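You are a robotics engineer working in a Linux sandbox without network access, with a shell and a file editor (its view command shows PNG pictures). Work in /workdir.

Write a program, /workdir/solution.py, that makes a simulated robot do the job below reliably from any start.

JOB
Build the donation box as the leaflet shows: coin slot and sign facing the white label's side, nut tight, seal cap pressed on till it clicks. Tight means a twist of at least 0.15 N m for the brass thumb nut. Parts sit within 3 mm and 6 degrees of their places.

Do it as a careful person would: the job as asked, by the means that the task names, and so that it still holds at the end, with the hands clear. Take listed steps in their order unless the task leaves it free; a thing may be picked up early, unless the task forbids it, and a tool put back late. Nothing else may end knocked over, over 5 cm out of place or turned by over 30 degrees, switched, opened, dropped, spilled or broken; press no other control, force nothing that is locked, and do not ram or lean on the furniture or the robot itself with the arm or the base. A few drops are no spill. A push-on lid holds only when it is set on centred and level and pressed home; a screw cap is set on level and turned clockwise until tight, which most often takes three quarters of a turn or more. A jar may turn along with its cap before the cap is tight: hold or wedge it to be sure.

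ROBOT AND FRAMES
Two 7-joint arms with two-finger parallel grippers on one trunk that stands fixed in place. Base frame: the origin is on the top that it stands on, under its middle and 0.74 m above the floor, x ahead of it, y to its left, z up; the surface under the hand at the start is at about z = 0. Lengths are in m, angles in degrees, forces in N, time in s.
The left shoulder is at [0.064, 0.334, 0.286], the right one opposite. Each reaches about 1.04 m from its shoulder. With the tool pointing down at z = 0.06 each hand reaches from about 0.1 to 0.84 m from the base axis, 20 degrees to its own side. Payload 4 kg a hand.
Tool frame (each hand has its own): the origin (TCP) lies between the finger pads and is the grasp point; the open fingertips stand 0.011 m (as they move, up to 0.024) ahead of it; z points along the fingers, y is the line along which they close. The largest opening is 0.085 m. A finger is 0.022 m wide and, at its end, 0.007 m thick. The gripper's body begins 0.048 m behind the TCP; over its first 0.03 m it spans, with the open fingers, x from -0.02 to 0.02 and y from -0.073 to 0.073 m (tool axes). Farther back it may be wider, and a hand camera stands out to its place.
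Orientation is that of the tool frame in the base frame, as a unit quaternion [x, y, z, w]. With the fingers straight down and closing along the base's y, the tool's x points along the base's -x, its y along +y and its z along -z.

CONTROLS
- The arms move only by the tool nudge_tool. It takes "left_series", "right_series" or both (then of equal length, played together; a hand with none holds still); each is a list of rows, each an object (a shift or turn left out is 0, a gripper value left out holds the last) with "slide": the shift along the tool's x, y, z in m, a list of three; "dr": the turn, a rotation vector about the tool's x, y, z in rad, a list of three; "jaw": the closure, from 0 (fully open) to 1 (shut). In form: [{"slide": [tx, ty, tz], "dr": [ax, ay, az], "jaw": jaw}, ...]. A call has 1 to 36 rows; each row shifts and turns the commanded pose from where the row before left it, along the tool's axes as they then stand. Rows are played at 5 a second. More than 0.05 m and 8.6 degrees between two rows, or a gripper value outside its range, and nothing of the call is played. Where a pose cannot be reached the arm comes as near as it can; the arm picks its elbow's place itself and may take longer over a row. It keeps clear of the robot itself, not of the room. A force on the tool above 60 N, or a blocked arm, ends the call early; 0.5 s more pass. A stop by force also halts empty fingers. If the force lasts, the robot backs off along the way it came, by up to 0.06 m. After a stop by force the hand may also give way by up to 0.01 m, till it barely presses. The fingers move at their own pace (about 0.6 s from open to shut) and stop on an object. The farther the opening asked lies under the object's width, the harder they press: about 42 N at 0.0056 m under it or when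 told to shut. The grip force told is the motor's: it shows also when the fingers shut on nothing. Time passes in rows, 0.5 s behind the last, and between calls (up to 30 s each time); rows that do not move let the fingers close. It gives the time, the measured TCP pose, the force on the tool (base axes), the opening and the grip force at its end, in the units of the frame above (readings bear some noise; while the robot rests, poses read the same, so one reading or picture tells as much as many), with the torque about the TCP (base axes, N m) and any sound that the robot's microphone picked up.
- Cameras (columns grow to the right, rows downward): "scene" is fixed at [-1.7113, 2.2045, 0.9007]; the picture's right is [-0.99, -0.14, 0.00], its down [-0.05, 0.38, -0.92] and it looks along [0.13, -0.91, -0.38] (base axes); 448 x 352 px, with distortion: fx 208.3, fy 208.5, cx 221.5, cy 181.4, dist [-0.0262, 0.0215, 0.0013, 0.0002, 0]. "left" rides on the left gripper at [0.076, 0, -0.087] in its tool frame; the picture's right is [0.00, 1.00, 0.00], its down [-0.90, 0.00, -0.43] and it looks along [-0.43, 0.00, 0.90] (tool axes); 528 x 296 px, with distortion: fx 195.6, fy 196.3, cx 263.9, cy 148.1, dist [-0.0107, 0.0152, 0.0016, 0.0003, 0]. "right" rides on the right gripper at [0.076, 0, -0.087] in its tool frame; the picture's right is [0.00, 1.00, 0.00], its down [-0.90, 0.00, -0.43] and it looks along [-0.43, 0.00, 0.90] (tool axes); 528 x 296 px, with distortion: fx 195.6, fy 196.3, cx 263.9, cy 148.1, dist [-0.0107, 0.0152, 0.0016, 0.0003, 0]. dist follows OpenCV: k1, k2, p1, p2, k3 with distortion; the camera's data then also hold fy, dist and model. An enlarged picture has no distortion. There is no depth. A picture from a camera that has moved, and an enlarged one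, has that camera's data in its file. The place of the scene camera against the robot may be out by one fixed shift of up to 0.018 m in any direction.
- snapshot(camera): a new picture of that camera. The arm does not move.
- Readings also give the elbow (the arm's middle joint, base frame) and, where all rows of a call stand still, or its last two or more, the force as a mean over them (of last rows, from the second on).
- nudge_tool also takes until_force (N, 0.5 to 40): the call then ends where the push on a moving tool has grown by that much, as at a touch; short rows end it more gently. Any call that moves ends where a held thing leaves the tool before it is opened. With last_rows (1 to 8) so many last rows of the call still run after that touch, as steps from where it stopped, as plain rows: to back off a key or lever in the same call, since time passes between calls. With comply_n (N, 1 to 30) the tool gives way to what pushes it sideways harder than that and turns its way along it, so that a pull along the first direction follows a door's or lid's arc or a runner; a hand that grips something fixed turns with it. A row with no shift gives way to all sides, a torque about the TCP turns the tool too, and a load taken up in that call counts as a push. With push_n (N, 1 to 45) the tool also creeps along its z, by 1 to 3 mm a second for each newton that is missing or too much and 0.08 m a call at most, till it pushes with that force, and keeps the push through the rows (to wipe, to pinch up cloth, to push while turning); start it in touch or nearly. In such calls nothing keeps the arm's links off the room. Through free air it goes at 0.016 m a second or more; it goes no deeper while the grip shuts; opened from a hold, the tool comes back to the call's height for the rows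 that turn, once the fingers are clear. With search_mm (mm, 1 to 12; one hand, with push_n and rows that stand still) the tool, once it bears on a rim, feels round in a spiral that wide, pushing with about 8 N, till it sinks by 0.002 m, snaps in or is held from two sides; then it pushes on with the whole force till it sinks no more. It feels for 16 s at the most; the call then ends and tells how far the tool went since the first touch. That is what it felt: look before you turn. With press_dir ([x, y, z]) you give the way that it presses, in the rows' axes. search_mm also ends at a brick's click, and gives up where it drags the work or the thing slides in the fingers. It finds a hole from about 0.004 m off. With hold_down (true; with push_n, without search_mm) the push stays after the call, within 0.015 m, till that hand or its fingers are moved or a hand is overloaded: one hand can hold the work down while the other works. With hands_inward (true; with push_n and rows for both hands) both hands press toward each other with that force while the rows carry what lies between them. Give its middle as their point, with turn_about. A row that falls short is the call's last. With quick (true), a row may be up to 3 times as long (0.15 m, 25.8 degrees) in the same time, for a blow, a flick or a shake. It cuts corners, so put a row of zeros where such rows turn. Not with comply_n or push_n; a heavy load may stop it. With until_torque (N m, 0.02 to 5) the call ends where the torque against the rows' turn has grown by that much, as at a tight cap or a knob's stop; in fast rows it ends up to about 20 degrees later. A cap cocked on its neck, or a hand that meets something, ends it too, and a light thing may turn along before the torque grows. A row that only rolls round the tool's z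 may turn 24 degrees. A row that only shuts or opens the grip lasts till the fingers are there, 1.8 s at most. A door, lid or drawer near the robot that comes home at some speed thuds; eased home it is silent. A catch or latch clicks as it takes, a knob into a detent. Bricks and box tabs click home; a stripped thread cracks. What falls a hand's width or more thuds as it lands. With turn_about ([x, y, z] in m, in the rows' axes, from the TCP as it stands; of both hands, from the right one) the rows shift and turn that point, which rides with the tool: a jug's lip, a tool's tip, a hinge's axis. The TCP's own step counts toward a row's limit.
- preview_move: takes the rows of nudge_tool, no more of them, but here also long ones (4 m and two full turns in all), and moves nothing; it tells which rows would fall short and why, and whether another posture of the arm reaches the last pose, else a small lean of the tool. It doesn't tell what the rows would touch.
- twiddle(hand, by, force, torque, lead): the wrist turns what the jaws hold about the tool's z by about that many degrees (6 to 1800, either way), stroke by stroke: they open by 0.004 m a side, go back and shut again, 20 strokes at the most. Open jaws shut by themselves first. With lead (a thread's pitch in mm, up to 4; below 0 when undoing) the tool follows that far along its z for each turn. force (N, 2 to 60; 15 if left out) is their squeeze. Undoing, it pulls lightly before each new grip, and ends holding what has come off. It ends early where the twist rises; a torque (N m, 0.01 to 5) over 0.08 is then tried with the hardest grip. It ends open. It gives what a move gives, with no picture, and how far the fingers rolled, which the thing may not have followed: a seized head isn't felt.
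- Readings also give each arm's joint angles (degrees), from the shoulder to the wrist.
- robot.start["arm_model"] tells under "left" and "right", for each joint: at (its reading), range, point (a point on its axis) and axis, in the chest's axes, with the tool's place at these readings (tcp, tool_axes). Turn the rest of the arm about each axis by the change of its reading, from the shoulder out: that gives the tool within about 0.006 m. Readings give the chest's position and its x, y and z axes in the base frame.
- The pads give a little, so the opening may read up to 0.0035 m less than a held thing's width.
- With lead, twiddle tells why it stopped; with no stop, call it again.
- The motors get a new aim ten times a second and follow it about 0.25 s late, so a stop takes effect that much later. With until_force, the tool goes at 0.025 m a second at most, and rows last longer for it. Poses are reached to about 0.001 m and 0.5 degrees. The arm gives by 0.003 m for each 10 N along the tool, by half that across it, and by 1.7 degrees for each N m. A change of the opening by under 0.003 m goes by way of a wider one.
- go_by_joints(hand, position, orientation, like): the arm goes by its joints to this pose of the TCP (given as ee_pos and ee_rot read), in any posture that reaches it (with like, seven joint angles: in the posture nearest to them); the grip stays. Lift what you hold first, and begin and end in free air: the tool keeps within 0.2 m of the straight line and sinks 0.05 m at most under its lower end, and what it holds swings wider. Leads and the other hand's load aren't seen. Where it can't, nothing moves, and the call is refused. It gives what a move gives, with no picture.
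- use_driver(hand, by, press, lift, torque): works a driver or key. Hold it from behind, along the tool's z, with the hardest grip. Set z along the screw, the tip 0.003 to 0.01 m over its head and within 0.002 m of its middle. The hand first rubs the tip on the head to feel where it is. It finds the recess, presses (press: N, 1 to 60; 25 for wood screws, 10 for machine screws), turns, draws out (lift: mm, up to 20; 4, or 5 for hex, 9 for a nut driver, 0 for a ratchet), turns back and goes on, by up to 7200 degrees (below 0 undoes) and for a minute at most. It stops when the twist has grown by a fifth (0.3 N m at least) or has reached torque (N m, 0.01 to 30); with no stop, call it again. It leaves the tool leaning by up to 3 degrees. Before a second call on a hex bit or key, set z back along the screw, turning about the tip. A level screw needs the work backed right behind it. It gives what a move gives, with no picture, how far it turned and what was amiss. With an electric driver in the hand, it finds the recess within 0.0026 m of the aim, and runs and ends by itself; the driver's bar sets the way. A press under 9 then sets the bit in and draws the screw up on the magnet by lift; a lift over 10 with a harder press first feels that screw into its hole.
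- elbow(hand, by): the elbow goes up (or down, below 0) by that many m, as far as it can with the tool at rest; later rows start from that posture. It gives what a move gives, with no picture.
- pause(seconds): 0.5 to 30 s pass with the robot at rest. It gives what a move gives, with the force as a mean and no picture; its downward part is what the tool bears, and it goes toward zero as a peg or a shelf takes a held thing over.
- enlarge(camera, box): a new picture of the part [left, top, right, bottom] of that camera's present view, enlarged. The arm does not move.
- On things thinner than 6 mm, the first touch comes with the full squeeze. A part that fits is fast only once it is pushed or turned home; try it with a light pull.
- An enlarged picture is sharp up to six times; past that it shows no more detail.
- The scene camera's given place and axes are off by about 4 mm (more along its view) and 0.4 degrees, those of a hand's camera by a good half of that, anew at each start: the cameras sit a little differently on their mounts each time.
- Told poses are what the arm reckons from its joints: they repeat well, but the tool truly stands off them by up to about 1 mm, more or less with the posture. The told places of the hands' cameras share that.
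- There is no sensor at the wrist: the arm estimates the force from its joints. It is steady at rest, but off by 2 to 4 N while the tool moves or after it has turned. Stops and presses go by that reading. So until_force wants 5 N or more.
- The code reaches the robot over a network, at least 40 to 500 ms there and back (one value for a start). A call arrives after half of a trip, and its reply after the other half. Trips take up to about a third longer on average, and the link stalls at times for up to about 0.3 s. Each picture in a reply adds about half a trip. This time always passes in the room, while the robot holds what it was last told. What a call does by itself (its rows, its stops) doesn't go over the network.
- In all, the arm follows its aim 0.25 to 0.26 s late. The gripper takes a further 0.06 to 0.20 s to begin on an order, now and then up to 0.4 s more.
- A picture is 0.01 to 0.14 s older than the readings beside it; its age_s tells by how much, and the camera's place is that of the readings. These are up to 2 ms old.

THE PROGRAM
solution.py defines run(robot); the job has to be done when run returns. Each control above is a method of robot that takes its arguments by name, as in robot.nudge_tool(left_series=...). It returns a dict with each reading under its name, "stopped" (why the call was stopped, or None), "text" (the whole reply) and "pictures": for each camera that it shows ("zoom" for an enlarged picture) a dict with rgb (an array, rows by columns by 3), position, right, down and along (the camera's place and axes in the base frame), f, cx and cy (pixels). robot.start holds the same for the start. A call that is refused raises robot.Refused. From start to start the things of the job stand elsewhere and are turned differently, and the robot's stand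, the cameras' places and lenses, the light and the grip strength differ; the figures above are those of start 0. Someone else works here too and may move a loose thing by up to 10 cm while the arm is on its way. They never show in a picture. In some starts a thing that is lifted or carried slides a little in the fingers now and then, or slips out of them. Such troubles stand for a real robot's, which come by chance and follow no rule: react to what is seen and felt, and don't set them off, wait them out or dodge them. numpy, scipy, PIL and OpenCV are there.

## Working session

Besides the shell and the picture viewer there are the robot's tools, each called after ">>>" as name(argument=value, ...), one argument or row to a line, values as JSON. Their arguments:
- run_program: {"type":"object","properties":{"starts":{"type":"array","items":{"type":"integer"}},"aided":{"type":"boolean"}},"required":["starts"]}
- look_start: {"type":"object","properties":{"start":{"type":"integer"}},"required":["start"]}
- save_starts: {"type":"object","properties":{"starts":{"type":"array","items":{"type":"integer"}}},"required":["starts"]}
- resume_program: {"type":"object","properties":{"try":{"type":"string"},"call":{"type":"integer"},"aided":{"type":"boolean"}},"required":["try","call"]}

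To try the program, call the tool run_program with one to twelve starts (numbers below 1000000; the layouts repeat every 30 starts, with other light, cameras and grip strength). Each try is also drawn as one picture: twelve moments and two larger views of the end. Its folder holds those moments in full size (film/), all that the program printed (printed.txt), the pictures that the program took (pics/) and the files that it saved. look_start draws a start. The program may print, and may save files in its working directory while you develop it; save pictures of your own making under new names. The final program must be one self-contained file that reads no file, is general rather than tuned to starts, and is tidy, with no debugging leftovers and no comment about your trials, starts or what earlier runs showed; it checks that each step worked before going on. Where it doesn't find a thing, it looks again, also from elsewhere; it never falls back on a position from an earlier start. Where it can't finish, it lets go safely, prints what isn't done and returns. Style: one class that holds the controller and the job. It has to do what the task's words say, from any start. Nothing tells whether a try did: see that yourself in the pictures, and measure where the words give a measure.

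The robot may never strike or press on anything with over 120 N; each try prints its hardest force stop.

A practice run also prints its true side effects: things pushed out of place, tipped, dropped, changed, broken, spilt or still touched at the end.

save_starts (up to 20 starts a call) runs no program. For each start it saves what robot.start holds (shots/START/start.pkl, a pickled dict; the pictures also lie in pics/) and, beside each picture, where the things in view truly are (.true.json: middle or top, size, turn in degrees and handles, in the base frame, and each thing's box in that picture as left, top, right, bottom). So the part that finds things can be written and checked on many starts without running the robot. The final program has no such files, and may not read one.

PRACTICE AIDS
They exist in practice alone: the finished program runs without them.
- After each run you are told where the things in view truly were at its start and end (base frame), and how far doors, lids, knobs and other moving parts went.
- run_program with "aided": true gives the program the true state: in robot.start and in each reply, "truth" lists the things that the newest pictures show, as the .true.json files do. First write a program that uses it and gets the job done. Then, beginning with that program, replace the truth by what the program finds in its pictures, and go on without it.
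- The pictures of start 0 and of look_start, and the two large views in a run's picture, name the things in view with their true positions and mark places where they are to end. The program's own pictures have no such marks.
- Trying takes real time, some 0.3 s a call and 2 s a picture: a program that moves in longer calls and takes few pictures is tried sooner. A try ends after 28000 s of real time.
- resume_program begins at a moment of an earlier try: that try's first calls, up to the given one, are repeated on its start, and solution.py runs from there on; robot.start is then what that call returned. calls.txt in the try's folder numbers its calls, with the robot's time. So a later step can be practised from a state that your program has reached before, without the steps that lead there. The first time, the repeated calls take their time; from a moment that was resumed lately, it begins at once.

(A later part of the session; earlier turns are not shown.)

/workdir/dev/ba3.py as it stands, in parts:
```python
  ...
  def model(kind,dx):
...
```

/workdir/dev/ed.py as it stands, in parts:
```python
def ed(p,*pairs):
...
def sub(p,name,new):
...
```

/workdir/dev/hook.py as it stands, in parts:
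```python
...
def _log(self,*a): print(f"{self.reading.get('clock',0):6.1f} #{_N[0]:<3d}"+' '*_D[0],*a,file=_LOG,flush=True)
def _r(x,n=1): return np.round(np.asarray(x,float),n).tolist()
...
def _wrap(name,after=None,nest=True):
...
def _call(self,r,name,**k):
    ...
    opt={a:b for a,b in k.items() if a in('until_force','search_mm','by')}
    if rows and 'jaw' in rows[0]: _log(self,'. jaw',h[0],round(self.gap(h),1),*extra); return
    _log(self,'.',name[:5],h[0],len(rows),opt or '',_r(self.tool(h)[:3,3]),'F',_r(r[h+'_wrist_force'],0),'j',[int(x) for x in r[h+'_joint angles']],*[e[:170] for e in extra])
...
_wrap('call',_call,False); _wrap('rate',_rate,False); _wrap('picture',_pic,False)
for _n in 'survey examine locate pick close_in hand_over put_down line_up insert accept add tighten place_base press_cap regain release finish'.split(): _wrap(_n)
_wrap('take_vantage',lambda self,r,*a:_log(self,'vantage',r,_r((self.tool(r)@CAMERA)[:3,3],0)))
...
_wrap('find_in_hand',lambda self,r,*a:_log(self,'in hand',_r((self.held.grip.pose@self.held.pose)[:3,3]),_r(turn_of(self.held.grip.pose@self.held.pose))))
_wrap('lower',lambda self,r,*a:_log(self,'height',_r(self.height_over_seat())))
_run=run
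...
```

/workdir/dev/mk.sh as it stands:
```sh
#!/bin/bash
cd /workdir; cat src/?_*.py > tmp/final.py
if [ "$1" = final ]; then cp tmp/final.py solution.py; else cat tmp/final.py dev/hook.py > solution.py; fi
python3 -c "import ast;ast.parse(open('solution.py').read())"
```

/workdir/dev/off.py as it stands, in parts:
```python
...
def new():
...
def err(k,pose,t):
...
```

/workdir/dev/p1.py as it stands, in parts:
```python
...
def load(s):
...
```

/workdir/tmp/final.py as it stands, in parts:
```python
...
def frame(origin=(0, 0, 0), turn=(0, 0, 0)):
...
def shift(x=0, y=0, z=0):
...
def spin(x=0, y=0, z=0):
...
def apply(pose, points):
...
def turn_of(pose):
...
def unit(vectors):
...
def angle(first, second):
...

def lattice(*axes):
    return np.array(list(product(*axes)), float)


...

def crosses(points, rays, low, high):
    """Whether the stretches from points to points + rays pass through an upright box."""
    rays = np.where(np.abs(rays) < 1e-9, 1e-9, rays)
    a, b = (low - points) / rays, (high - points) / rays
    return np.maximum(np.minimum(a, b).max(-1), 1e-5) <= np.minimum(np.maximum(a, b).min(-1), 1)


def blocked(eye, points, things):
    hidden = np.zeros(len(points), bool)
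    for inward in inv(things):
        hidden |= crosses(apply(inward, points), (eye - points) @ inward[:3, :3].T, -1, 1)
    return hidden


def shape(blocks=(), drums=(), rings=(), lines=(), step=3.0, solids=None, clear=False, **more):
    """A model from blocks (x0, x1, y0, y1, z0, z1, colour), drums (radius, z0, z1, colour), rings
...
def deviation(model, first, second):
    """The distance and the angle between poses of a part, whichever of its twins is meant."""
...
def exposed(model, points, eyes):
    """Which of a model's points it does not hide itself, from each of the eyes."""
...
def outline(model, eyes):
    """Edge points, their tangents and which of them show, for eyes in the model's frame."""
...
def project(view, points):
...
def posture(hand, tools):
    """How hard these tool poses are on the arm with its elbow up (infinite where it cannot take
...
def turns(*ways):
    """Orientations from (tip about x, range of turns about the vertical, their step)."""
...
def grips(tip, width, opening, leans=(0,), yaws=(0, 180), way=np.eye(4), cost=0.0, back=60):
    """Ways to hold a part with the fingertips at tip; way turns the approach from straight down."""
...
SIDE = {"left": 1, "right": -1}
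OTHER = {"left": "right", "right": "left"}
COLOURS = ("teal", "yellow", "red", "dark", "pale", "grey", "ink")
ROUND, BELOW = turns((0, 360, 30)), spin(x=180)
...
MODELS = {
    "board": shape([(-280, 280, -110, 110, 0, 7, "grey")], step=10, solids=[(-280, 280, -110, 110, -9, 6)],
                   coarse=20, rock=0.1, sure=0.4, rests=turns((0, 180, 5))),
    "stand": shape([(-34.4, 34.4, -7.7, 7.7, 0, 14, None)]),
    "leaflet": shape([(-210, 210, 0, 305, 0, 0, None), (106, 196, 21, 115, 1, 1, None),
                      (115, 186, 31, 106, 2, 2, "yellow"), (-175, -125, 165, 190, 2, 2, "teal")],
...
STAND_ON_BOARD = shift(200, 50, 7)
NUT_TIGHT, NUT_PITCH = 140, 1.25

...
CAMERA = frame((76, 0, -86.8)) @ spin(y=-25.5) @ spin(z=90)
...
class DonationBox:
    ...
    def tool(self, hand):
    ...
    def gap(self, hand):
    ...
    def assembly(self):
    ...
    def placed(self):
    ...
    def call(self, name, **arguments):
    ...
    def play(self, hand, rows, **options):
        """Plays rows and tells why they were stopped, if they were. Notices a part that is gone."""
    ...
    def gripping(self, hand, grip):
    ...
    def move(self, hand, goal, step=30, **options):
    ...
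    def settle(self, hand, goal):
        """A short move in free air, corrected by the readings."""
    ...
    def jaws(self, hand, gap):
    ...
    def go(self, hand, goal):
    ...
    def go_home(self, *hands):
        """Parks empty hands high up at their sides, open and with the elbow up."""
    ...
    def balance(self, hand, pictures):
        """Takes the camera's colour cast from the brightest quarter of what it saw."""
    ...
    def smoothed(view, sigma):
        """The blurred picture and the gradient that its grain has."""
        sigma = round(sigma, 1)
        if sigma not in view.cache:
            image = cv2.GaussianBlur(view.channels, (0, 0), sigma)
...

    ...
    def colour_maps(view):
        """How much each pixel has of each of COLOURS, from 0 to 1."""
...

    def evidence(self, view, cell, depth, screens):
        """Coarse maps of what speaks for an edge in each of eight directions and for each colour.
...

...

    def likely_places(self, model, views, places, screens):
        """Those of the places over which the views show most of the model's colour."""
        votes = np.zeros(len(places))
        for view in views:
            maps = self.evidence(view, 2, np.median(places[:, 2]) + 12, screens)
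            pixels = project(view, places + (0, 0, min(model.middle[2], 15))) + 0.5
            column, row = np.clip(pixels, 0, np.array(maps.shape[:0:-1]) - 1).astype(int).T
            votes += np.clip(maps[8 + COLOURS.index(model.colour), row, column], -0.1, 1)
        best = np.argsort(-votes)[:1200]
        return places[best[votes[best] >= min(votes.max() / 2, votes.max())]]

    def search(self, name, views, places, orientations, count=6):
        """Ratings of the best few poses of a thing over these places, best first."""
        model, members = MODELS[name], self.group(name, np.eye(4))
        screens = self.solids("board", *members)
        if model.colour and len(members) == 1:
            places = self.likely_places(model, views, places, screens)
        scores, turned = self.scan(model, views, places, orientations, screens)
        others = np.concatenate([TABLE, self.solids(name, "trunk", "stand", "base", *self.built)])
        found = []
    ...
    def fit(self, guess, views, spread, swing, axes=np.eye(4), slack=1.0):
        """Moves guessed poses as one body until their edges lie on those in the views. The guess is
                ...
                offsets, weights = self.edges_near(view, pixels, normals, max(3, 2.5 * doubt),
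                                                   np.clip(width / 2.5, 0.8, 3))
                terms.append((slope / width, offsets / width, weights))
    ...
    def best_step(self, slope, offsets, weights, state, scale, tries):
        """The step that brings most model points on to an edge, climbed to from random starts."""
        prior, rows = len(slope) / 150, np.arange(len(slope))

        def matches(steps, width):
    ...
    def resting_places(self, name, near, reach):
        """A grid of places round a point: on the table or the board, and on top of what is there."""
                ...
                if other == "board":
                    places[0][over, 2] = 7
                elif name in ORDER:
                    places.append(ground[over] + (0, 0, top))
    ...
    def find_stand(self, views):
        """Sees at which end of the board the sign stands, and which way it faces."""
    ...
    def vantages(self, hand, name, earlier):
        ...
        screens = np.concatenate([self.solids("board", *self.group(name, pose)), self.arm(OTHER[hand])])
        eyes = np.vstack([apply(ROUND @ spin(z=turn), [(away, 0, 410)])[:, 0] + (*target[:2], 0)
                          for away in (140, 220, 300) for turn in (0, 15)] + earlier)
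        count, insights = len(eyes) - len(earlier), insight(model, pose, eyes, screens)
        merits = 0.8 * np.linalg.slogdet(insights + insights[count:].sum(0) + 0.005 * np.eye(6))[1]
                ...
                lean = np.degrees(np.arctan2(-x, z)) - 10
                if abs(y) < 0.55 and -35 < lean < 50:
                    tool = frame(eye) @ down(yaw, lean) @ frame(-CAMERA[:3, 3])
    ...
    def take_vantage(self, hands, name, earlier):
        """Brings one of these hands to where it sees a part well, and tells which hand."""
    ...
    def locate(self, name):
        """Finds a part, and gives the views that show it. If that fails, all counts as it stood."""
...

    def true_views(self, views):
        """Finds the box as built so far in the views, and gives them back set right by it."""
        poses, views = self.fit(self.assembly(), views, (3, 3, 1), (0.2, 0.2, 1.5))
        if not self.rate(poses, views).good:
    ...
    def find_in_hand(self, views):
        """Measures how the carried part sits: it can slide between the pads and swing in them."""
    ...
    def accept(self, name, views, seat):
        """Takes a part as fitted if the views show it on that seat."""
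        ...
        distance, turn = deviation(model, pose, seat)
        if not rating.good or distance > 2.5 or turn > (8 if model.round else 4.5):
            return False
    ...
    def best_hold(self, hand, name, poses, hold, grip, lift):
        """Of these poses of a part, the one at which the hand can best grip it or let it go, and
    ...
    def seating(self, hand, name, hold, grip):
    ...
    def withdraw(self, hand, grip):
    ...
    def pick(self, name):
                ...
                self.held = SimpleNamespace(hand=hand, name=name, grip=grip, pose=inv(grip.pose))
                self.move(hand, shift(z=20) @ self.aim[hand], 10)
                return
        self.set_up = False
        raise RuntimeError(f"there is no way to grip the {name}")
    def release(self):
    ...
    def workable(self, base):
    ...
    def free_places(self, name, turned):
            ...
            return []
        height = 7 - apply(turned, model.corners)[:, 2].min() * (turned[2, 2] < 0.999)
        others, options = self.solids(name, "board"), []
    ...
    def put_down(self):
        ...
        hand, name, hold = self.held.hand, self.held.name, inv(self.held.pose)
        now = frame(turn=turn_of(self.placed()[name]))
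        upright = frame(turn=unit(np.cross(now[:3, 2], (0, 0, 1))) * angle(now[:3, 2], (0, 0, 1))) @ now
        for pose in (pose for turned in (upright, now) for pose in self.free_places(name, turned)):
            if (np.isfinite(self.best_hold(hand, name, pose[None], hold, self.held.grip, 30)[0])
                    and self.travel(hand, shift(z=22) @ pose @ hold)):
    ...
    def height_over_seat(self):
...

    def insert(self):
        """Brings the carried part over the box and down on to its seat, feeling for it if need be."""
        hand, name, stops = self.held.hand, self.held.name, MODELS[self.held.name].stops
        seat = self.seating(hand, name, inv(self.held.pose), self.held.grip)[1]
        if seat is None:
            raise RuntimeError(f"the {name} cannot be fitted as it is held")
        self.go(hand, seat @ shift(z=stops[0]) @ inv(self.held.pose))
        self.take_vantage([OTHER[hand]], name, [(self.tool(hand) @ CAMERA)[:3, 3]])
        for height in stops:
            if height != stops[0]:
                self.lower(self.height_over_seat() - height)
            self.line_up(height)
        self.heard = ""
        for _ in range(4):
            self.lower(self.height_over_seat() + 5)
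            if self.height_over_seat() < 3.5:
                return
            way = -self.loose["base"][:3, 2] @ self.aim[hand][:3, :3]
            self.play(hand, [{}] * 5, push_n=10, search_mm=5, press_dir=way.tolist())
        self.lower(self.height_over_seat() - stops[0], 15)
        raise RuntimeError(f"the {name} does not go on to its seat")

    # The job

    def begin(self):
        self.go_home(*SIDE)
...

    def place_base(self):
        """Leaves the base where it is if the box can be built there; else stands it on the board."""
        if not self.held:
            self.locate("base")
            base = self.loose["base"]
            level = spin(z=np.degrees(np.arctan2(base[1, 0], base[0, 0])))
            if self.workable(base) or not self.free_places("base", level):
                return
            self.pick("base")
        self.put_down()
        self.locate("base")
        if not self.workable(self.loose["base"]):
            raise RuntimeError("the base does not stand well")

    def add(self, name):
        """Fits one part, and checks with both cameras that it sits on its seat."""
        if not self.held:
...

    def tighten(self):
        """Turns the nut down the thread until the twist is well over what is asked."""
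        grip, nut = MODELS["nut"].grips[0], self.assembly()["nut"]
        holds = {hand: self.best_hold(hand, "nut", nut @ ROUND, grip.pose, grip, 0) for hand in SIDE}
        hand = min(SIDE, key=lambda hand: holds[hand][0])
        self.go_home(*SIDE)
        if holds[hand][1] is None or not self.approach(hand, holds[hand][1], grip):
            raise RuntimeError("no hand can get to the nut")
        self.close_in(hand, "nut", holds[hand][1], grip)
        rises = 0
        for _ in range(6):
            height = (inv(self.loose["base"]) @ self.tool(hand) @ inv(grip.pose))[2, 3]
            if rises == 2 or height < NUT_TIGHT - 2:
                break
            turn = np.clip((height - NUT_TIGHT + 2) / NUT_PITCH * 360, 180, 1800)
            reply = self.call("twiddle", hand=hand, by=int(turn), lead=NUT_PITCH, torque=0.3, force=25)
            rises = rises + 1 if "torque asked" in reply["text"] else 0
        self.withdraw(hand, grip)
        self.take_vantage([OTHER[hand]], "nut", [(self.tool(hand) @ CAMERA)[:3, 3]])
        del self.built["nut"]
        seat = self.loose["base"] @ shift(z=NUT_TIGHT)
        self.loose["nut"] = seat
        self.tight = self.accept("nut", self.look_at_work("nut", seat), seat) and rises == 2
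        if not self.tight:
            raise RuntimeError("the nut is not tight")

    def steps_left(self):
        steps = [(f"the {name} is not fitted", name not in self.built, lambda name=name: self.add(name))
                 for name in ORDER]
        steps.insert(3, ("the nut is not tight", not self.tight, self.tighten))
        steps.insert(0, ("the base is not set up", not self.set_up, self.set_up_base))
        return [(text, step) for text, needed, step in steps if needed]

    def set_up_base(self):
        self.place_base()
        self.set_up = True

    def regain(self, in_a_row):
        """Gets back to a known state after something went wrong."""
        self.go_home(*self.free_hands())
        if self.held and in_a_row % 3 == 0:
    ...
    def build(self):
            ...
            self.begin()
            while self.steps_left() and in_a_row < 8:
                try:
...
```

```bash
cd /workdir && cat > tmp/ed1.py <<'EOF'
exec(open('dev/ed.py').read())
# --- vision: memory and levels
ed('d','''        sigma = round(sigma, 1)
''','''        sigma = max(0.8, round(sigma * 2) / 2) if sigma > 0.9 else 0.8
''')
sub('d','evidence','''
    def evidence(self, view, cell):
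        """Coarse maps of what speaks for an edge in each of eight directions, and for each colour."""
        image, grain = self.smoothed(view, 1.0 if cell < 6 else 1.5)
        across, along = np.gradient(image, axis=(1, 0))
        slopes = np.array([norm(np.float32(np.cos(a)) * along - np.float32(np.sin(a)) * across, axis=2)
                           for a in np.arange(8) * np.pi / 8])
        steepest = slopes.max(0) + 1e-6
        strength = np.maximum(steepest / grain - 1.5, 0)
        layers = []
        for edge in strength / (strength + 3) * (slopes / steepest) ** 16:
            edge = cv2.dilate(cv2.blur(edge, (3, 3)), np.ones((cell | 1, cell | 1), np.uint8))
            layers.append(edge - cv2.blur(edge, (8 * cell + 1, 8 * cell + 1)) - 0.03)
        layers += list(0.5 * self.colour_maps(view) - 0.25)
        return np.float32([cv2.blur(layer, (cell, cell)) for layer in layers])

    @staticmethod
    def unscreened(view, places, screens):
        """A map that is 0 where something known hides what lies at the height of these places."""
        height, width = view.rgb.shape[:2]
        pixels = lattice(np.arange(2, height, 4), np.arange(2, width, 4))[:, ::-1]
        rays = np.c_[(pixels - view.centre) / view.focal, np.ones(len(pixels))] @ view.pose[:3, :3].T
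        eye, level = view.pose[:3, 3], np.median(places[:, 2]) + 12
        ends = eye + rays * np.minimum((eye[2] - level) / np.maximum(-rays[:, 2:], 1e-3), 3000)
        free = np.float32(~blocked(eye, ends, np.concatenate([view.screens, screens])))
        free = cv2.resize(free.reshape(height // 4, -1), (width, height))
        free[[0, -1]] = free[:, [0, -1]] = 0
        return free
''')
sub('d','scan','''
    def scan(self, model, view, places, turned, screens):
        """Scores from a view for the model at each of the places and in each of the turned poses."""
        distance = norm(np.median(places, 0) - view.pose[:3, 3])
        maps = self.evidence(view, int(np.clip(round(model.coarse * view.focal[0] / distance), 1, 24)))
        maps *= self.unscreened(view, places, screens)
        tiles = np.unique(places[:, :2] // (20 * model.coarse), axis=0, return_inverse=True)[1].ravel()
        scores = np.zeros((len(places), len(turned)), np.float32)
        for tile, first in product(range(tiles.max() + 1), range(0, len(turned), 40)):
            batch = slice(first, first + 40)
            scores[tiles == tile, batch] = self.match(model, view, maps, places[tiles == tile], turned[batch])
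        return scores

    @staticmethod
    def match(model, view, maps, places, turned):
        """The mean evidence under a model's edges and spots, for places that lie close together."""
        inward, here, (height, width) = inv(view.pose), places.mean(0), maps.shape[1:]
        if (np.abs(project(view, apply(turned, model.corners) + here) - (width / 2, height / 2))
                > (width, height)).any(-1).all():
            return 0
        every = max(1, int(1.5 * model.coarse / model.step))
        eyes = apply(inv(turned), [view.pose[:3, 3] - here])[:, 0]
        points, tangents, shown = outline(model, eyes)
        points, shown = apply(turned, points[:, ::every]), shown[:, ::every]
        ahead = points + tangents[::every] @ turned[:, :3, :3].swapaxes(1, 2)
        run = project(view, ahead + here) - project(view, points + here)
        seen = exposed(model, model.spots, eyes)
        weight = np.hstack([mask / np.maximum(mask.sum(1, keepdims=True), 1) for mask in (shown, seen)])
        layer = np.hstack([np.round(np.arctan2(run[..., 1], run[..., 0]) * 8 / np.pi) % 8,
                           np.broadcast_to(8 + model.colours, seen.shape)])
        points = np.concatenate([points, apply(turned, model.spots)], 1) @ inward[:3, :3].T
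        used = weight > 0
        x, y, z = (np.float32(a)[:, None] + np.float32(b)
                   for a, b in zip(points[used].T, apply(inward, places).T))
        z = np.maximum(z, 1)
        (fx, fy), (cx, cy) = view.focal.tolist(), view.centre.tolist()
        row = np.clip(y / z * fy + cy, 0, height - 1).astype(np.int32)
        row += np.int32(layer[used] * height)[:, None]
        found = maps.take(row * width + np.clip(x / z * fx + cx, 0, width - 1).astype(np.int32))
        found *= np.float32(weight[used])[:, None]
        return np.add.reduceat(found, np.r_[0, used.sum(1).cumsum()[:-1]]).T
''')
sub('d','likely_places','''
    def likely_places(self, model, views, places, screens):
        """Those of the places over which the views show most of the model's colour."""
        votes = np.zeros(len(places))
        for view in views:
            colour = cv2.blur(self.colour_maps(view)[COLOURS.index(model.colour)], (2, 2))
            colour = (0.5 * colour - 0.25) * self.unscreened(view, places, screens)
            pixels = project(view, places + (0, 0, min(model.middle[2], 15))) + 0.5
            column, row = np.clip(pixels, 0, np.array(colour.shape[::-1]) - 1).astype(int).T
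            votes += np.clip(colour[row, column], -0.1, 1)
        best = np.argsort(-votes)[:1200]
        return places[best[votes[best] >= min(votes.max() / 2, votes.max())]]
''')
ed('d','''        if model.colour and len(members) == 1:
            places = self.likely_places(model, views, places, screens)
        scores, turned = self.scan(model, views, places, orientations, screens)
''','''        levels = [places[places[:, 2] // 60 == level] for level in np.unique(places[:, 2] // 60)]
        if model.colour and len(members) == 1:
            levels = [self.likely_places(model, views, level, screens) for level in levels]
        turned = orientations @ frame(-model.middle)
        turned[:, 2, 3] -= apply(turned, model.points)[..., 2].min(1)
        places, scores = np.vstack(levels), np.vstack([
            sum(self.scan(model, view, level, turned, screens) for view in views) for level in levels])
''','''                    places[0][over, 2] = 7
''','''                    places[0][over, 2] = BOARD_TOP
''')
ed('b','NUT_TIGHT, NUT_PITCH = 140, 1.25','BOARD_TOP, NUT_TIGHT, NUT_PITCH, STROKE = 7, 140, 1.25, 240')
# --- vantages
ed('e','''        eyes = np.vstack([apply(ROUND @ spin(z=turn), [(away, 0, 410)])[:, 0] + (*target[:2], 0)
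                          for away in (140, 220, 300) for turn in (0, 15)] + earlier)
''','''        stands = [(140, 0, 410), (220, 0, 410), (300, 0, 410), (300, 0, 330), (380, 0, 400)]
        eyes = np.vstack([*apply(turns((0, 360, 15)), stands) + (*target[:2], 0), *earlier])
''','-35 < lean < 50','-35 < lean < 70',
'self.fit(self.assembly(), views, (3, 3, 1), (0.2, 0.2, 1.5))','self.fit(self.assembly(), views, (3, 3, 0.05), (0.02, 0.02, 1.5))',
'distance > 2.5 or turn','distance > 3.5 or turn')
ed('e','''    def true_views(self, views):''','''    def locate_base(self):
        """Finds the base. Where it stands flat on the board or the table, its height is known."""
        self.locate("base")
        base = self.loose["base"]
        for height in (0, BOARD_TOP):
            if abs(base[2, 3] - height) < 3.4 and angle(base[:3, 2], (0, 0, 1)) < 1.5:
                self.loose["base"] = shift(*base[:2, 3], height) @ upright(base)

    def true_views(self, views):''')
ed('a','''def lattice(*axes):''','''def upright(pose):
    """A pose's orientation, tipped the shortest way until its z points up."""
    tip = unit(np.cross(pose[:3, 2], (0, 0, 1))) * angle(pose[:3, 2], (0, 0, 1))
    return frame(turn=tip) @ frame(turn=turn_of(pose))


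def lattice(*axes):''')
ed('f','''        now = frame(turn=turn_of(self.placed()[name]))
        upright = frame(turn=unit(np.cross(now[:3, 2], (0, 0, 1))) * angle(now[:3, 2], (0, 0, 1))) @ now
        for pose in (pose for turned in (upright, now) for pose in self.free_places(name, turned)):
''','''        now = frame(turn=turn_of(self.placed()[name]))
        for pose in (pose for turned in (upright(now), now) for pose in self.free_places(name, turned)):
''','height = 7 - apply','height = BOARD_TOP - apply',
'''                self.move(hand, shift(z=20) @ self.aim[hand], 10)
                return
''','''                if self.move(hand, shift(z=20) @ self.aim[hand], 10, until_force=25):
                    return
                self.release()
                raise RuntimeError(f"the {name} does not come away")
''','''            self.locate("base")
            self.set_up = self.workable''','''            self.locate_base()
            self.set_up = self.workable''','in_a_row < 8','in_a_row < 12')
sub('f','set_up_base','')
sub('f','place_base','''
    def place_base(self):
        """Leaves the base where it is if the box can be built there; else stands it on the board."""
        if not self.held:
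            self.locate_base()
            base = self.loose["base"]
            self.set_up = self.workable(base) or not self.free_places("base", upright(base))
            if self.set_up:
                return
            self.pick("base")
        self.put_down()
        self.locate_base()
        self.set_up = self.workable(self.loose["base"])
        if not self.set_up:
            raise RuntimeError("the base does not stand well")
''')
ed('f','self.set_up_base','self.place_base')
sub('f','insert','''
    def insert(self):
        """Brings the carried part over the box and down on to its seat, feeling for it if need be."""
        hand, name, stops = self.held.hand, self.held.name, MODELS[self.held.name].stops
        seat = self.seating(hand, name, inv(self.held.pose), self.held.grip)[1]
        if seat is None:
            raise RuntimeError(f"the {name} cannot be fitted as it is held")
        self.go(hand, seat @ shift(z=stops[0]) @ inv(self.held.pose))
        self.take_vantage([OTHER[hand]], name, [(self.tool(hand) @ CAMERA)[:3, 3]])
        for height, lower in zip(stops, stops[1:]):
            self.line_up(height)
            self.lower(self.height_over_seat() - lower)
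        self.heard = ""
        for attempt in range(4):
            self.line_up(stops[-1])
            self.lower(self.height_over_seat() + 5)
            if attempt and self.height_over_seat() > 3.5:
                way = -self.loose["base"][:3, 2] @ self.aim[hand][:3, :3]
                self.play(hand, [{}] * 5, push_n=10, search_mm=5, press_dir=way.tolist())
                self.lower(self.height_over_seat() + 5)
            if "snap" in self.heard or self.measure_work() < 4:
                return
            self.lower(self.height_over_seat() - stops[-1], 15)
        raise RuntimeError(f"the {name} does not go on to its seat")
''')
sub('f','line_up','''
    def measure_work(self):
        """Measures the box and the carried part with both cameras. Gives the distance or the angle
        from its seat, whichever is more."""
        name = self.held.name
        self.find_in_hand(self.true_views(self.look_at_work(name, self.placed()[name])))
        pose = self.placed()[name]
        return max(deviation(MODELS[name], pose, self.nearest_seat(name, pose)))

    def line_up(self, height):
        """Brings the carried part to that height straight over its seat."""
        hand, name = self.held.hand, self.held.name
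        for _ in range(3):
            self.measure_work()
            seat = self.nearest_seat(name, self.placed()[name])
            if np.isinf(self.best_hold(hand, name, seat[None], inv(self.held.pose), self.held.grip, 0)[0]):
                raise RuntimeError(f"the {name} has slid too far in the fingers")
            miss = inv(self.placed()[name]) @ seat @ shift(z=height)
            self.settle(hand, seat @ shift(z=height) @ inv(self.held.pose))
            if norm(miss[:3, 3]) < 4 and norm(turn_of(miss)) < 4:
                break
''')
sub('f','tighten','''
    def tighten(self):
        """Turns the nut down the thread until the twist is well over what is asked."""
        grip = MODELS["nut"].grips[0]
        holds = shift(z=NUT_TIGHT + 1) @ ROUND @ grip.pose
        strains = {hand: posture(hand, self.loose["base"] @ holds)[0] for hand in SIDE}
        hand, first = min(product(SIDE, range(len(holds))), key=lambda way: strains[way[0]].take(
            way[1] - np.arange(STROKE // 30 + 1), mode="wrap").max())
        self.go_home(*SIDE)
        self.jaws(hand, grip.opening)
        self.go(hand, self.loose["base"] @ holds[first] @ shift(z=-grip.back))
        self.take_vantage([OTHER[hand]], "nut", [(self.tool(hand) @ CAMERA)[:3, 3]])
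        self.true_views(self.look_at_work("nut", self.assembly()["nut"]))
        self.settle(hand, self.loose["base"] @ holds[first] @ shift(z=-grip.back))
        try:
            firm = self.run_down(hand, self.loose["base"] @ holds[first], grip)
        finally:
            self.withdraw(hand, grip)
        seat = self.loose["base"] @ shift(z=NUT_TIGHT)
        self.tight = self.accept("nut", self.look_at_work("nut", seat), seat) and firm
        if not self.tight:
            raise RuntimeError("the nut is not tight")

    def run_down(self, hand, start, grip):
        """Spins the nut down in strokes, with a squeeze so light that the pads slip before the
        thread can suffer. Then tries it with 0.25 N m, and tells whether it stood that."""
        if not self.move(hand, start, 10, until_force=8):
            raise RuntimeError("the fingers do not get down to the nut")
        self.jaws(hand, 0)
        squeeze = self.gap(hand) - 5.6 * 22 / max(self.reading[f"{hand}_grip_force"], 22)
        to_go = (self.built["nut"][2, 3] - NUT_TIGHT) / NUT_PITCH * 360 + STROKE / 2
        for _ in range(20):
            start[:2, 3] = self.tool(hand)[:2, 3]
            self.jaws(hand, 38)
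            self.roll(hand, 30 - (turn_of(inv(start) @ self.tool(hand))[2] + 30) % 360)
            self.settle(hand, start)
            self.jaws(hand, squeeze)
            if not self.gripping(hand, grip):
                raise RuntimeError("the fingers did not get hold of the nut")
            if to_go > 0:
                self.roll(hand, STROKE)
                to_go -= STROKE
                continue
            reply = self.call("twiddle", hand=hand, by=120, lead=NUT_PITCH, torque=0.25, force=22)
            self.aim[hand] = self.tool(hand)
            if "torque asked" in reply["text"]:
                return True
        return False

    def roll(self, hand, turn):
        """Rolls the hand clockwise, as seen from behind, and follows the nut's thread."""
        count = int(abs(turn) / 23) + 1
        self.play(hand, [{"slide": [0, 0, float(NUT_PITCH / 1000 * turn / count / 360)],
                          "dr": [0, 0, float(np.radians(turn / count))]}] * count)
''')
ed('dev/hook.py',"_log(self,'. jaw',h[0],round(self.gap(h),1),*extra)","_log(self,'. jaw',h[0],round(self.gap(h),1),r[h+'_grip_force'],*extra)",
"_wrap('lower',","""_wrap('measure_work',lambda self,r,*a:_log(self,'off seat',_r(r)))
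def _nut(self,r,hand,turn):
    if turn<100: return
    t=self.call('snapshot',camera=OTHER[hand]).get('truth',[])
    _log(self,'nut',[(x['centre'],x['yaw']) for x in t if 'thumb' in x['name'] or 'box base' in x['name']],'M',self.reading[hand+'_moment'][2])
_wrap('roll',_nut)
_wrap('lower',""")
EOF
python3 tmp/ed1.py && dev/mk.sh && python3 tmp/q7.py | head -24; cat dev/o1.py dev/o2.py
```

```text
[[  0.88   0.     0.48 291.29]
 [  0.    -1.     0.   -52.75]
 [  0.48  -0.    -0.88 318.32]
 [  0.     0.     0.     1.  ]]
324 0.7675478458404541
[[  49.82  -43.17    4.75  100.36]
 [ 169.07   12.72   16.12 -193.03]
 [ -70.95    0.     41.74  648.36]
 [   0.      0.      0.      1.  ]]
6.7 [302.54 208.21 330.  ] 60.0 15
7.0 [380.19 197.99 330.  ] 60.0 15
7.1 [452.54 168.02 330.  ] 60.0 17
7.2 [452.54 168.02 330.  ] 60.0 16
7.2 [302.54 208.21 330.  ] 59.5655921094567 16
7.3 [452.54 168.02 410.  ] 60.0 16
7.3 [514.67 120.34 330.  ] 60.0 17
7.3 [380.19 197.99 330.  ] 60.0 17
7.4 [452.54 168.02 410.  ] 60.0 15
7.5 [302.54 208.21 410.  ] 60.0 15
7.5 [380.19 197.99 410.  ] 60.0 15
finite 138
[297.52 -91.67   6.04] [301.47 -91.76 210.  ]
4.4 [401.54   7.21 410.  ] [346.03 -88.94 378.6 ] [-0.27 -0.47 -0.84] 60 -25
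4.6 [423.78 -21.79 410.  ] [ 369.21 -116.32  372.64] [-0.25 -0.43 -0.87] 60 -19
exec(open('dev/off.py').read())
for s in map(int,sys.argv[1:]):
    vs,t=load(s); P={}
    for k in ('leaflet','board','base','lid','sign','case','nut','cap'):
        t0=time.time(); m=MODELS[k]; things=np.concatenate([NONE]+[P[n]@MODELS[n].solids for n in P if n not in('board','case')])
        places=J.resting_places(m,(450,-100),600,P['board']@MODELS['board'].solids if 'board' in P else NONE)
        if k=='sign': places=places[places[:,2]>3]
        if k not in('leaflet',): places=places[(places[:,0]>40)&(places[:,0]<900)]
        f=J.search(m,vs,places,m.rests,things,4); P[k]=f[0][1]
        print(s,k,*err(k,P[k],t),' '.join(f'{r.edges:.2f}/{r.colours:.2f}/{r.shown:.1f}' for r,_ in f),f'{time.time()-t0:.1f}s',flush=True)
exec(open('dev/off.py').read())
vs,t=load(29)
ims=[]
for v in [vs[i] for i in (1,2,7,8)]:
    c=J.colour_maps(v)
    ims.append(np.hstack([v.rgb.clip(0,255)[...,::-1],np.dstack([c[0],c[1],c[2]])*255,np.dstack([c[3],c[4],c[5]])*255]))
cv2.imwrite('tmp/a.png',np.vstack(ims).astype(np.uint8))Exception ignored on flushing sys.stdout:
BrokenPipeError: [Errno 32] Broken pipe
```

```bash
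cd /workdir && ls runs/027_start22/v0*.pkl | head -20 | tr '\n' ' '; cat > dev/o4.py <<'EOF'
exec(open('dev/off.py').read())
import resource
fs=sorted(glob.glob(glob.glob(f'runs/{sys.argv[1]}*')[0]+'/v*.pkl')); last=pickle.load(open(fs[14],'rb')); J=new(); views=[]
for f in fs[2:14]:
    d=pickle.load(open(f,'rb')); h=d['hand']
    if h not in J.__dict__.setdefault('_b',set()):
        J._b.add(h); J.balance(h,[p['picture'] for p in [pickle.load(open(g,'rb')) for g in fs[2:14]] if p['hand']==h])
    J.mount[h]=d['mount']; views.append(J.view(h,d['picture'],d['screens']))
t=d['truth']
for name in ("leaflet", "board", "base", "lid", "case", "sign", "nut", "cap"):
    t0=time.time()
    if name=='sign': J.find_stand(views)
    if name not in J.loose:
        b=J.search(name, views, J.resting_places(name, (430, -50), 650), MODELS[name].rests)[0]; J.loose[name]=b.pose
    print(name,b.good,round(b.score,2),*err(name,J.loose[name],t),round(time.time()-t0,1),resource.getrusage(0).ru_maxrss//1000,'MB')
EOF
python3 dev/o4.py 027_start22
```

```text
runs/027_start22/v005.pkl runs/027_start22/v006.pkl runs/027_start22/v009.pkl runs/027_start22/v012.pkl runs/027_start22/v015.pkl runs/027_start22/v018.pkl runs/027_start22/v021.pkl runs/027_start22/v024.pkl runs/027_start22/v028.pkl runs/027_start22/v031.pkl runs/027_start22/v034.pkl runs/027_start22/v037.pkl runs/027_start22/v040.pkl runs/027_start22/v043.pkl runs/027_start22/v047.pkl runs/027_start22/v062.pkl runs/027_start22/v069.pkl runs/027_start22/v073.pkl runs/027_start22/v079.pkl runs/027_start22/v088.pkl leaflet True 1.09 [-21.5  -3.9  -0.5] -0.4 60.4 14.6 322 MB
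board True 1.14 [ 0.3  0.9 -7.6] -0.0 0.1 9.3 361 MB
base True 1.18 [-0.6 -0.8 -0.4] -0.0 0.1 12.4 423 MB
lid True 1.28 [-0.9 -1.2 -2.6] -0.1 -0.7 24.5 423 MB
case True 0.9 [-0.1  0.1 -1.2] 0.7 0.4 34.5 435 MB
sign True 0.9 [ 1.4 -1.1 -0. ] -0.4 1.5 2.8 435 MB
nut True 1.17 [-1.5  0.3 -1.8] 0.0 0.8 13.6 435 MB
cap True 1.09 [-0.1  0.3 -3. ] -0.4 93.4 15.1 435 MB
```

```bash
cd /workdir && uptime && python3 -m cProfile -s tottime dev/o4.py 027_start22 | head -36 | cut -c1-150
```

```text
 12:04:08 up  5:59,  0 users,  load average: 0.82, 0.38, 0.16
leaflet True 1.09 [-21.5  -3.9  -0.5] -0.4 60.4 15.5 325 MB
board True 1.14 [ 0.3  0.9 -7.6] -0.0 0.1 8.0 364 MB
base True 1.18 [-0.6 -0.8 -0.4] -0.0 0.1 10.2 426 MB
lid True 1.28 [-0.9 -1.2 -2.6] -0.1 -0.7 20.5 426 MB
case True 0.9 [-0.1  0.1 -1.2] 0.7 0.4 33.1 438 MB
sign True 0.9 [ 1.4 -1.1 -0. ] -0.4 1.5 3.3 438 MB
nut True 1.17 [-1.5  0.3 -1.8] 0.0 0.8 15.6 438 MB
cap True 1.09 [-0.1  0.3 -3. ] -0.4 93.4 15.3 438 MB
         4064823 function calls (4050125 primitive calls) in 122.255 seconds

   Ordered by: internal time

   ncalls  tottime  percall  cumtime  percall filename:lineno(function)
   338989   44.757    0.000   44.757    0.000 {method 'reduce' of 'numpy.ufunc' objects}
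     1932   14.021    0.007   43.975    0.023 final.py:674(match)
   140844    7.659    0.000   35.989    0.000 final.py:82(crosses)
     1160    5.245    0.005    5.245    0.005 final.py:829(matches)
     2492    5.183    0.002    5.183    0.002 {method 'take' of 'numpy.ndarray' objects}
     7520    4.928    0.001    4.928    0.001 final.py:693(<genexpr>)
   158264    4.881    0.000    5.033    0.000 final.py:36(apply)
      116    3.966    0.034   20.102    0.173 final.py:825(best_step)
     2910    3.854    0.001   34.893    0.012 final.py:89(blocked)
      228    2.946    0.013   11.368    0.050 final.py:632(evidence)
     1880    2.633    0.001    2.633    0.001 {method 'reduceat' of 'numpy.ufunc' objects}
    55380    2.404    0.000    2.404    0.000 {built-in method numpy.array}
     7236    2.069    0.000    2.069    0.000 {blur}
     7570    1.712    0.000    1.716    0.000 _methods.py:98(_clip)
     6234    1.467    0.000   11.955    0.002 final.py:142(exposed)
    31643    1.453    0.000    1.453    0.000 {method 'astype' of 'numpy.ndarray' objects}
    12740    0.915    0.000    1.892    0.000 final.py:186(project)
     9357    0.742    0.000    0.742    0.000 {remap}
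      228    0.735    0.003   72.869    0.320 final.py:662(scan)
    17133    0.626    0.000    5.723    0.000 _linalg.py:2623(norm)
     1869    0.577    0.000    2.543    0.001 final.py:762(edges_near)
    23275    0.558    0.000    0.979    0.000 _linalg.py:557(inv)
    11214    0.537    0.000    1.263    0.000 final.py:770(<genexpr>)
```

```bash
cd /workdir && cat > tmp/ed2.py <<'EOF'
exec(open('dev/ed.py').read())
sub('a','crosses','''
def crosses(points, rays, low, high):
    """Whether the stretches from points to points + rays pass through an upright box."""
    enter, leave = 1e-5, 1
    for axis in range(3):
        ray = rays[..., axis] + 1e-9
        a, b = (low[axis] - points[..., axis]) / ray, (high[axis] - points[..., axis]) / ray
        enter, leave = np.maximum(enter, np.minimum(a, b)), np.minimum(leave, np.maximum(a, b))
    return enter <= leave
''')
ed('a','(eye - points) @ inward[:3, :3].T, -1, 1)','(eye - points) @ inward[:3, :3].T, [-1] * 3, [1] * 3)')
ed('d','''        sigma = max(0.8, round(sigma * 2) / 2) if sigma > 0.9 else 0.8
''','''        sigma = min((0.8, 1.0, 1.5, 2.5), key=lambda size: abs(size - sigma))
''','np.clip(width / 2.5, 0.8, 3))','np.clip(width / 2.5, 0.8, 2.5))')
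EOF
python3 tmp/ed2.py; python3 -m cProfile -s tottime dev/o4.py 027_start22 | head -26 | cut -c1-150
```

```text
leaflet True 1.09 [-21.5  -3.9  -0.5] -0.4 60.4 12.3 325 MB
board True 1.14 [ 0.3  0.9 -7.6] -0.0 0.1 7.6 364 MB
base True 1.18 [-0.6 -0.8 -0.4] -0.0 0.1 9.0 426 MB
lid True 1.28 [-0.9 -1.2 -2.6] -0.1 -0.7 12.5 426 MB
case True 0.9 [-0.1  0.1 -1.2] 0.7 0.4 27.3 438 MB
sign True 0.9 [ 1.4 -1.1 -0. ] -0.4 1.5 2.7 438 MB
nut True 1.17 [-1.5  0.3 -1.8] 0.0 0.8 10.1 438 MB
cap True 1.09 [-0.1  0.3 -3. ] -0.4 93.4 8.1 438 MB
         3097284 function calls (3082586 primitive calls) in 90.671 seconds

   Ordered by: internal time

   ncalls  tottime  percall  cumtime  percall filename:lineno(function)
    57301   16.445    0.000   16.445    0.000 {method 'reduce' of 'numpy.ufunc' objects}
     1932   13.285    0.007   35.444    0.018 final.py:677(match)
   140844    8.762    0.000    8.762    0.000 final.py:82(crosses)
     7520    4.748    0.001    4.748    0.001 final.py:696(<genexpr>)
     2492    4.741    0.002    4.741    0.002 {method 'take' of 'numpy.ndarray' objects}
     1160    4.612    0.004    4.612    0.004 final.py:832(matches)
   158264    4.547    0.000    4.679    0.000 final.py:36(apply)
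     2910    3.685    0.001   14.433    0.005 final.py:92(blocked)
      116    3.678    0.032   18.807    0.162 final.py:828(best_step)
      228    2.728    0.012   10.851    0.048 final.py:635(evidence)
     1880    2.715    0.001    2.715    0.001 {method 'reduceat' of 'numpy.ufunc' objects}
    55380    2.369    0.000    2.369    0.000 {built-in method numpy.array}
     7236    1.908    0.000    1.908    0.000 {blur}
```

```bash
cd /workdir && cat > tmp/ed2.py <<'EOF'
exec(open('dev/ed.py').read())
ed('d','''        prior, rows = len(slope) / 150, np.arange(len(slope))
''','''        slope, offsets, weights = (part[::len(slope) // 3000 + 1] for part in (slope, offsets, weights))
        prior, rows = len(slope) / 150, np.arange(len(slope))
''','range(0, len(turned), 40)','range(0, len(turned), 20)','first + 40','first + 20')
EOF
python3 tmp/ed2.py; python3 dev/o4.py 027_start22; dev/mk.sh
```

```text
leaflet True 1.09 [-21.5  -3.9  -0.5] -0.4 60.4 14.4 313 MB
board True 1.14 [ 0.3  0.9 -7.6] -0.0 0.1 9.1 325 MB
base True 1.18 [-0.7 -0.8 -0.4] 0.0 0.1 6.0 350 MB
lid True 1.28 [-0.9 -1.2 -2.6] -0.1 -0.7 9.6 350 MB
case True 0.9 [-0.1  0.2 -1.2] 0.7 0.4 28.5 366 MB
sign True 0.9 [ 1.4 -1.  -0. ] -0.4 1.5 2.0 366 MB
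nut True 1.17 [-1.5  0.3 -1.8] 0.0 0.8 10.3 366 MB
cap True 1.09 [-0.1  0.3 -3. ] -0.4 93.4 9.8 366 MB
```

>>> run_program(
  starts=[18,0,5,13],
  aided=true,
)

```text
start 18: the program ran to its end; ended at 684 s after 380 calls; force stops 0; side effects: none; picture: runs/029_start18/film.png
truly, at the start (base frame, m): donation box base middle [0.3, -0.09, 0.096], turned -90.0 degrees; clear coin case middle [0.355, 0.042, 0.062], turned -84.0 degrees; coin slot lid middle [0.201, -0.267, 0.017], turned -3.0 degrees; appeal sign middle [0.385, -0.29, 0.055], turned -90.0 degrees; donation box leaflet middle [0.619, 0.132, 0.133], turned -89.0 degrees; grey work board middle [0.335, -0.09, 0.011], turned -90.0 degrees
truly, at the end (base frame, m): donation box base middle [0.3, -0.09, 0.096], turned -91.0 degrees; clear coin case middle [0.3, -0.091, 0.086], turned -1.0 degrees; coin slot lid middle [0.3, -0.091, 0.147], turned -91.0 degrees; appeal sign middle [0.333, -0.091, 0.195], turned -91.0 degrees; brass thumb nut middle [0.3, -0.09, 0.16], turned 113.0 degrees; red seal cap middle [0.3, -0.09, 0.184], turned 27.0 degrees
Trying again: the case has slid too far in the fingers.
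The donation box is built.

start 0: the program ran to its end; ended at 799 s after 410 calls; force stops 0; side effects: none; picture: runs/029_start0/film.png
truly, at the start (base frame, m): donation box base middle [0.175, -0.09, 0.093], turned 24.0 degrees; clear coin case middle [0.355, 0.042, 0.062], turned -84.0 degrees; coin slot lid middle [0.46, -0.32, 0.018], turned -31.0 degrees; appeal sign middle [0.385, -0.29, 0.055], turned -90.0 degrees; donation box leaflet middle [0.592, 0.17, 0.133], turned -82.0 degrees; grey work board middle [0.335, -0.09, 0.011], turned -90.0 degrees
truly, at the end (base frame, m): donation box base middle [0.331, -0.135, 0.096], turned 20.0 degrees; clear coin case middle [0.331, -0.135, 0.086], turned -161.0 degrees; coin slot lid middle [0.331, -0.135, 0.147], turned 19.0 degrees; appeal sign middle [0.32, -0.105, 0.195], turned 20.0 degrees; brass thumb nut middle [0.331, -0.135, 0.16], turned 38.0 degrees; red seal cap middle [0.331, -0.135, 0.184], turned 27.0 degrees
Trying again: the base is not where it was.
Trying again: the fingers did not get hold of the base.
The donation box is built.

start 5: the program ran to its end; ended at 770 s after 402 calls; force stops 0; side effects: none; picture: runs/029_start5/film.png
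truly, at the start (base frame, m): donation box base middle [0.3, -0.04, 0.096], turned -90.0 degrees; clear coin case middle [0.355, 0.092, 0.062], turned -84.0 degrees; coin slot lid middle [0.264, -0.26, 0.02], turned 25.0 degrees; appeal sign middle [0.385, -0.24, 0.055], turned -90.0 degrees; red seal cap middle [0.476, 0.055, 0.009], turned 156.0 degrees; donation box leaflet middle [0.602, 0.195, 0.133], turned -90.0 degrees; grey work board middle [0.335, -0.04, 0.011], turned -90.0 degrees
truly, at the end (base frame, m): donation box base middle [0.296, -0.04, 0.096], turned -95.0 degrees; clear coin case middle [0.295, -0.041, 0.086], turned -95.0 degrees; coin slot lid middle [0.296, -0.041, 0.147], turned -95.0 degrees; appeal sign middle [0.326, -0.044, 0.195], turned -95.0 degrees; brass thumb nut middle [0.296, -0.04, 0.16], turned 135.0 degrees; red seal cap middle [0.296, -0.04, 0.184], turned -125.0 degrees
Trying again: the nut has left the fingers.
The donation box is built.

start 13: the program ran to its end; ended at 2414 s after 1282 calls; force stops 0; side effects: none; picture: runs/029_start13/film.png
truly, at the start (base frame, m): donation box base middle [0.3, 0.06, 0.096], turned -90.0 degrees; clear coin case middle [0.355, 0.192, 0.062], turned -84.0 degrees; coin slot lid middle [0.304, -0.196, 0.02], turned -142.0 degrees; appeal sign middle [0.385, -0.14, 0.055], turned -90.0 degrees; red seal cap middle [0.486, 0.186, 0.009], turned 114.0 degrees; donation box leaflet middle [0.626, 0.246, 0.133], turned -92.0 degrees; grey work board middle [0.335, 0.06, 0.011], turned -90.0 degrees
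truly, at the end (base frame, m): donation box base middle [0.291, 0.096, 0.096], turned -126.0 degrees; clear coin case middle [0.291, 0.096, 0.086], turned -126.0 degrees; coin slot lid middle [0.292, 0.096, 0.147], turned -126.0 degrees; appeal sign middle [0.384, -0.14, 0.055], turned -90.0 degrees; brass thumb nut middle [0.291, 0.096, 0.16], turned -17.0 degrees; red seal cap middle [0.486, 0.186, 0.009], turned 114.0 degrees
Trying again: the box is not where it was.
Trying again: the box is not where it was.
Trying again: the fingers did not get hold of the nut.
Trying again: the box is not where it was.
Trying again: the right hand was held up.
Trying again: the fingers did not get hold of the nut.
Trying again: the box is not where it was.
Trying again: the fingers did not get hold of the nut.
Trying again: the fingers did not get hold of the nut.
Trying again: the box is not where it was.
Trying again: the fingers did not get hold of the nut.
Trying again: the box is not where it was.
Not done: the nut is not tight; the cap is not fitted; the sign is not fitted.
```

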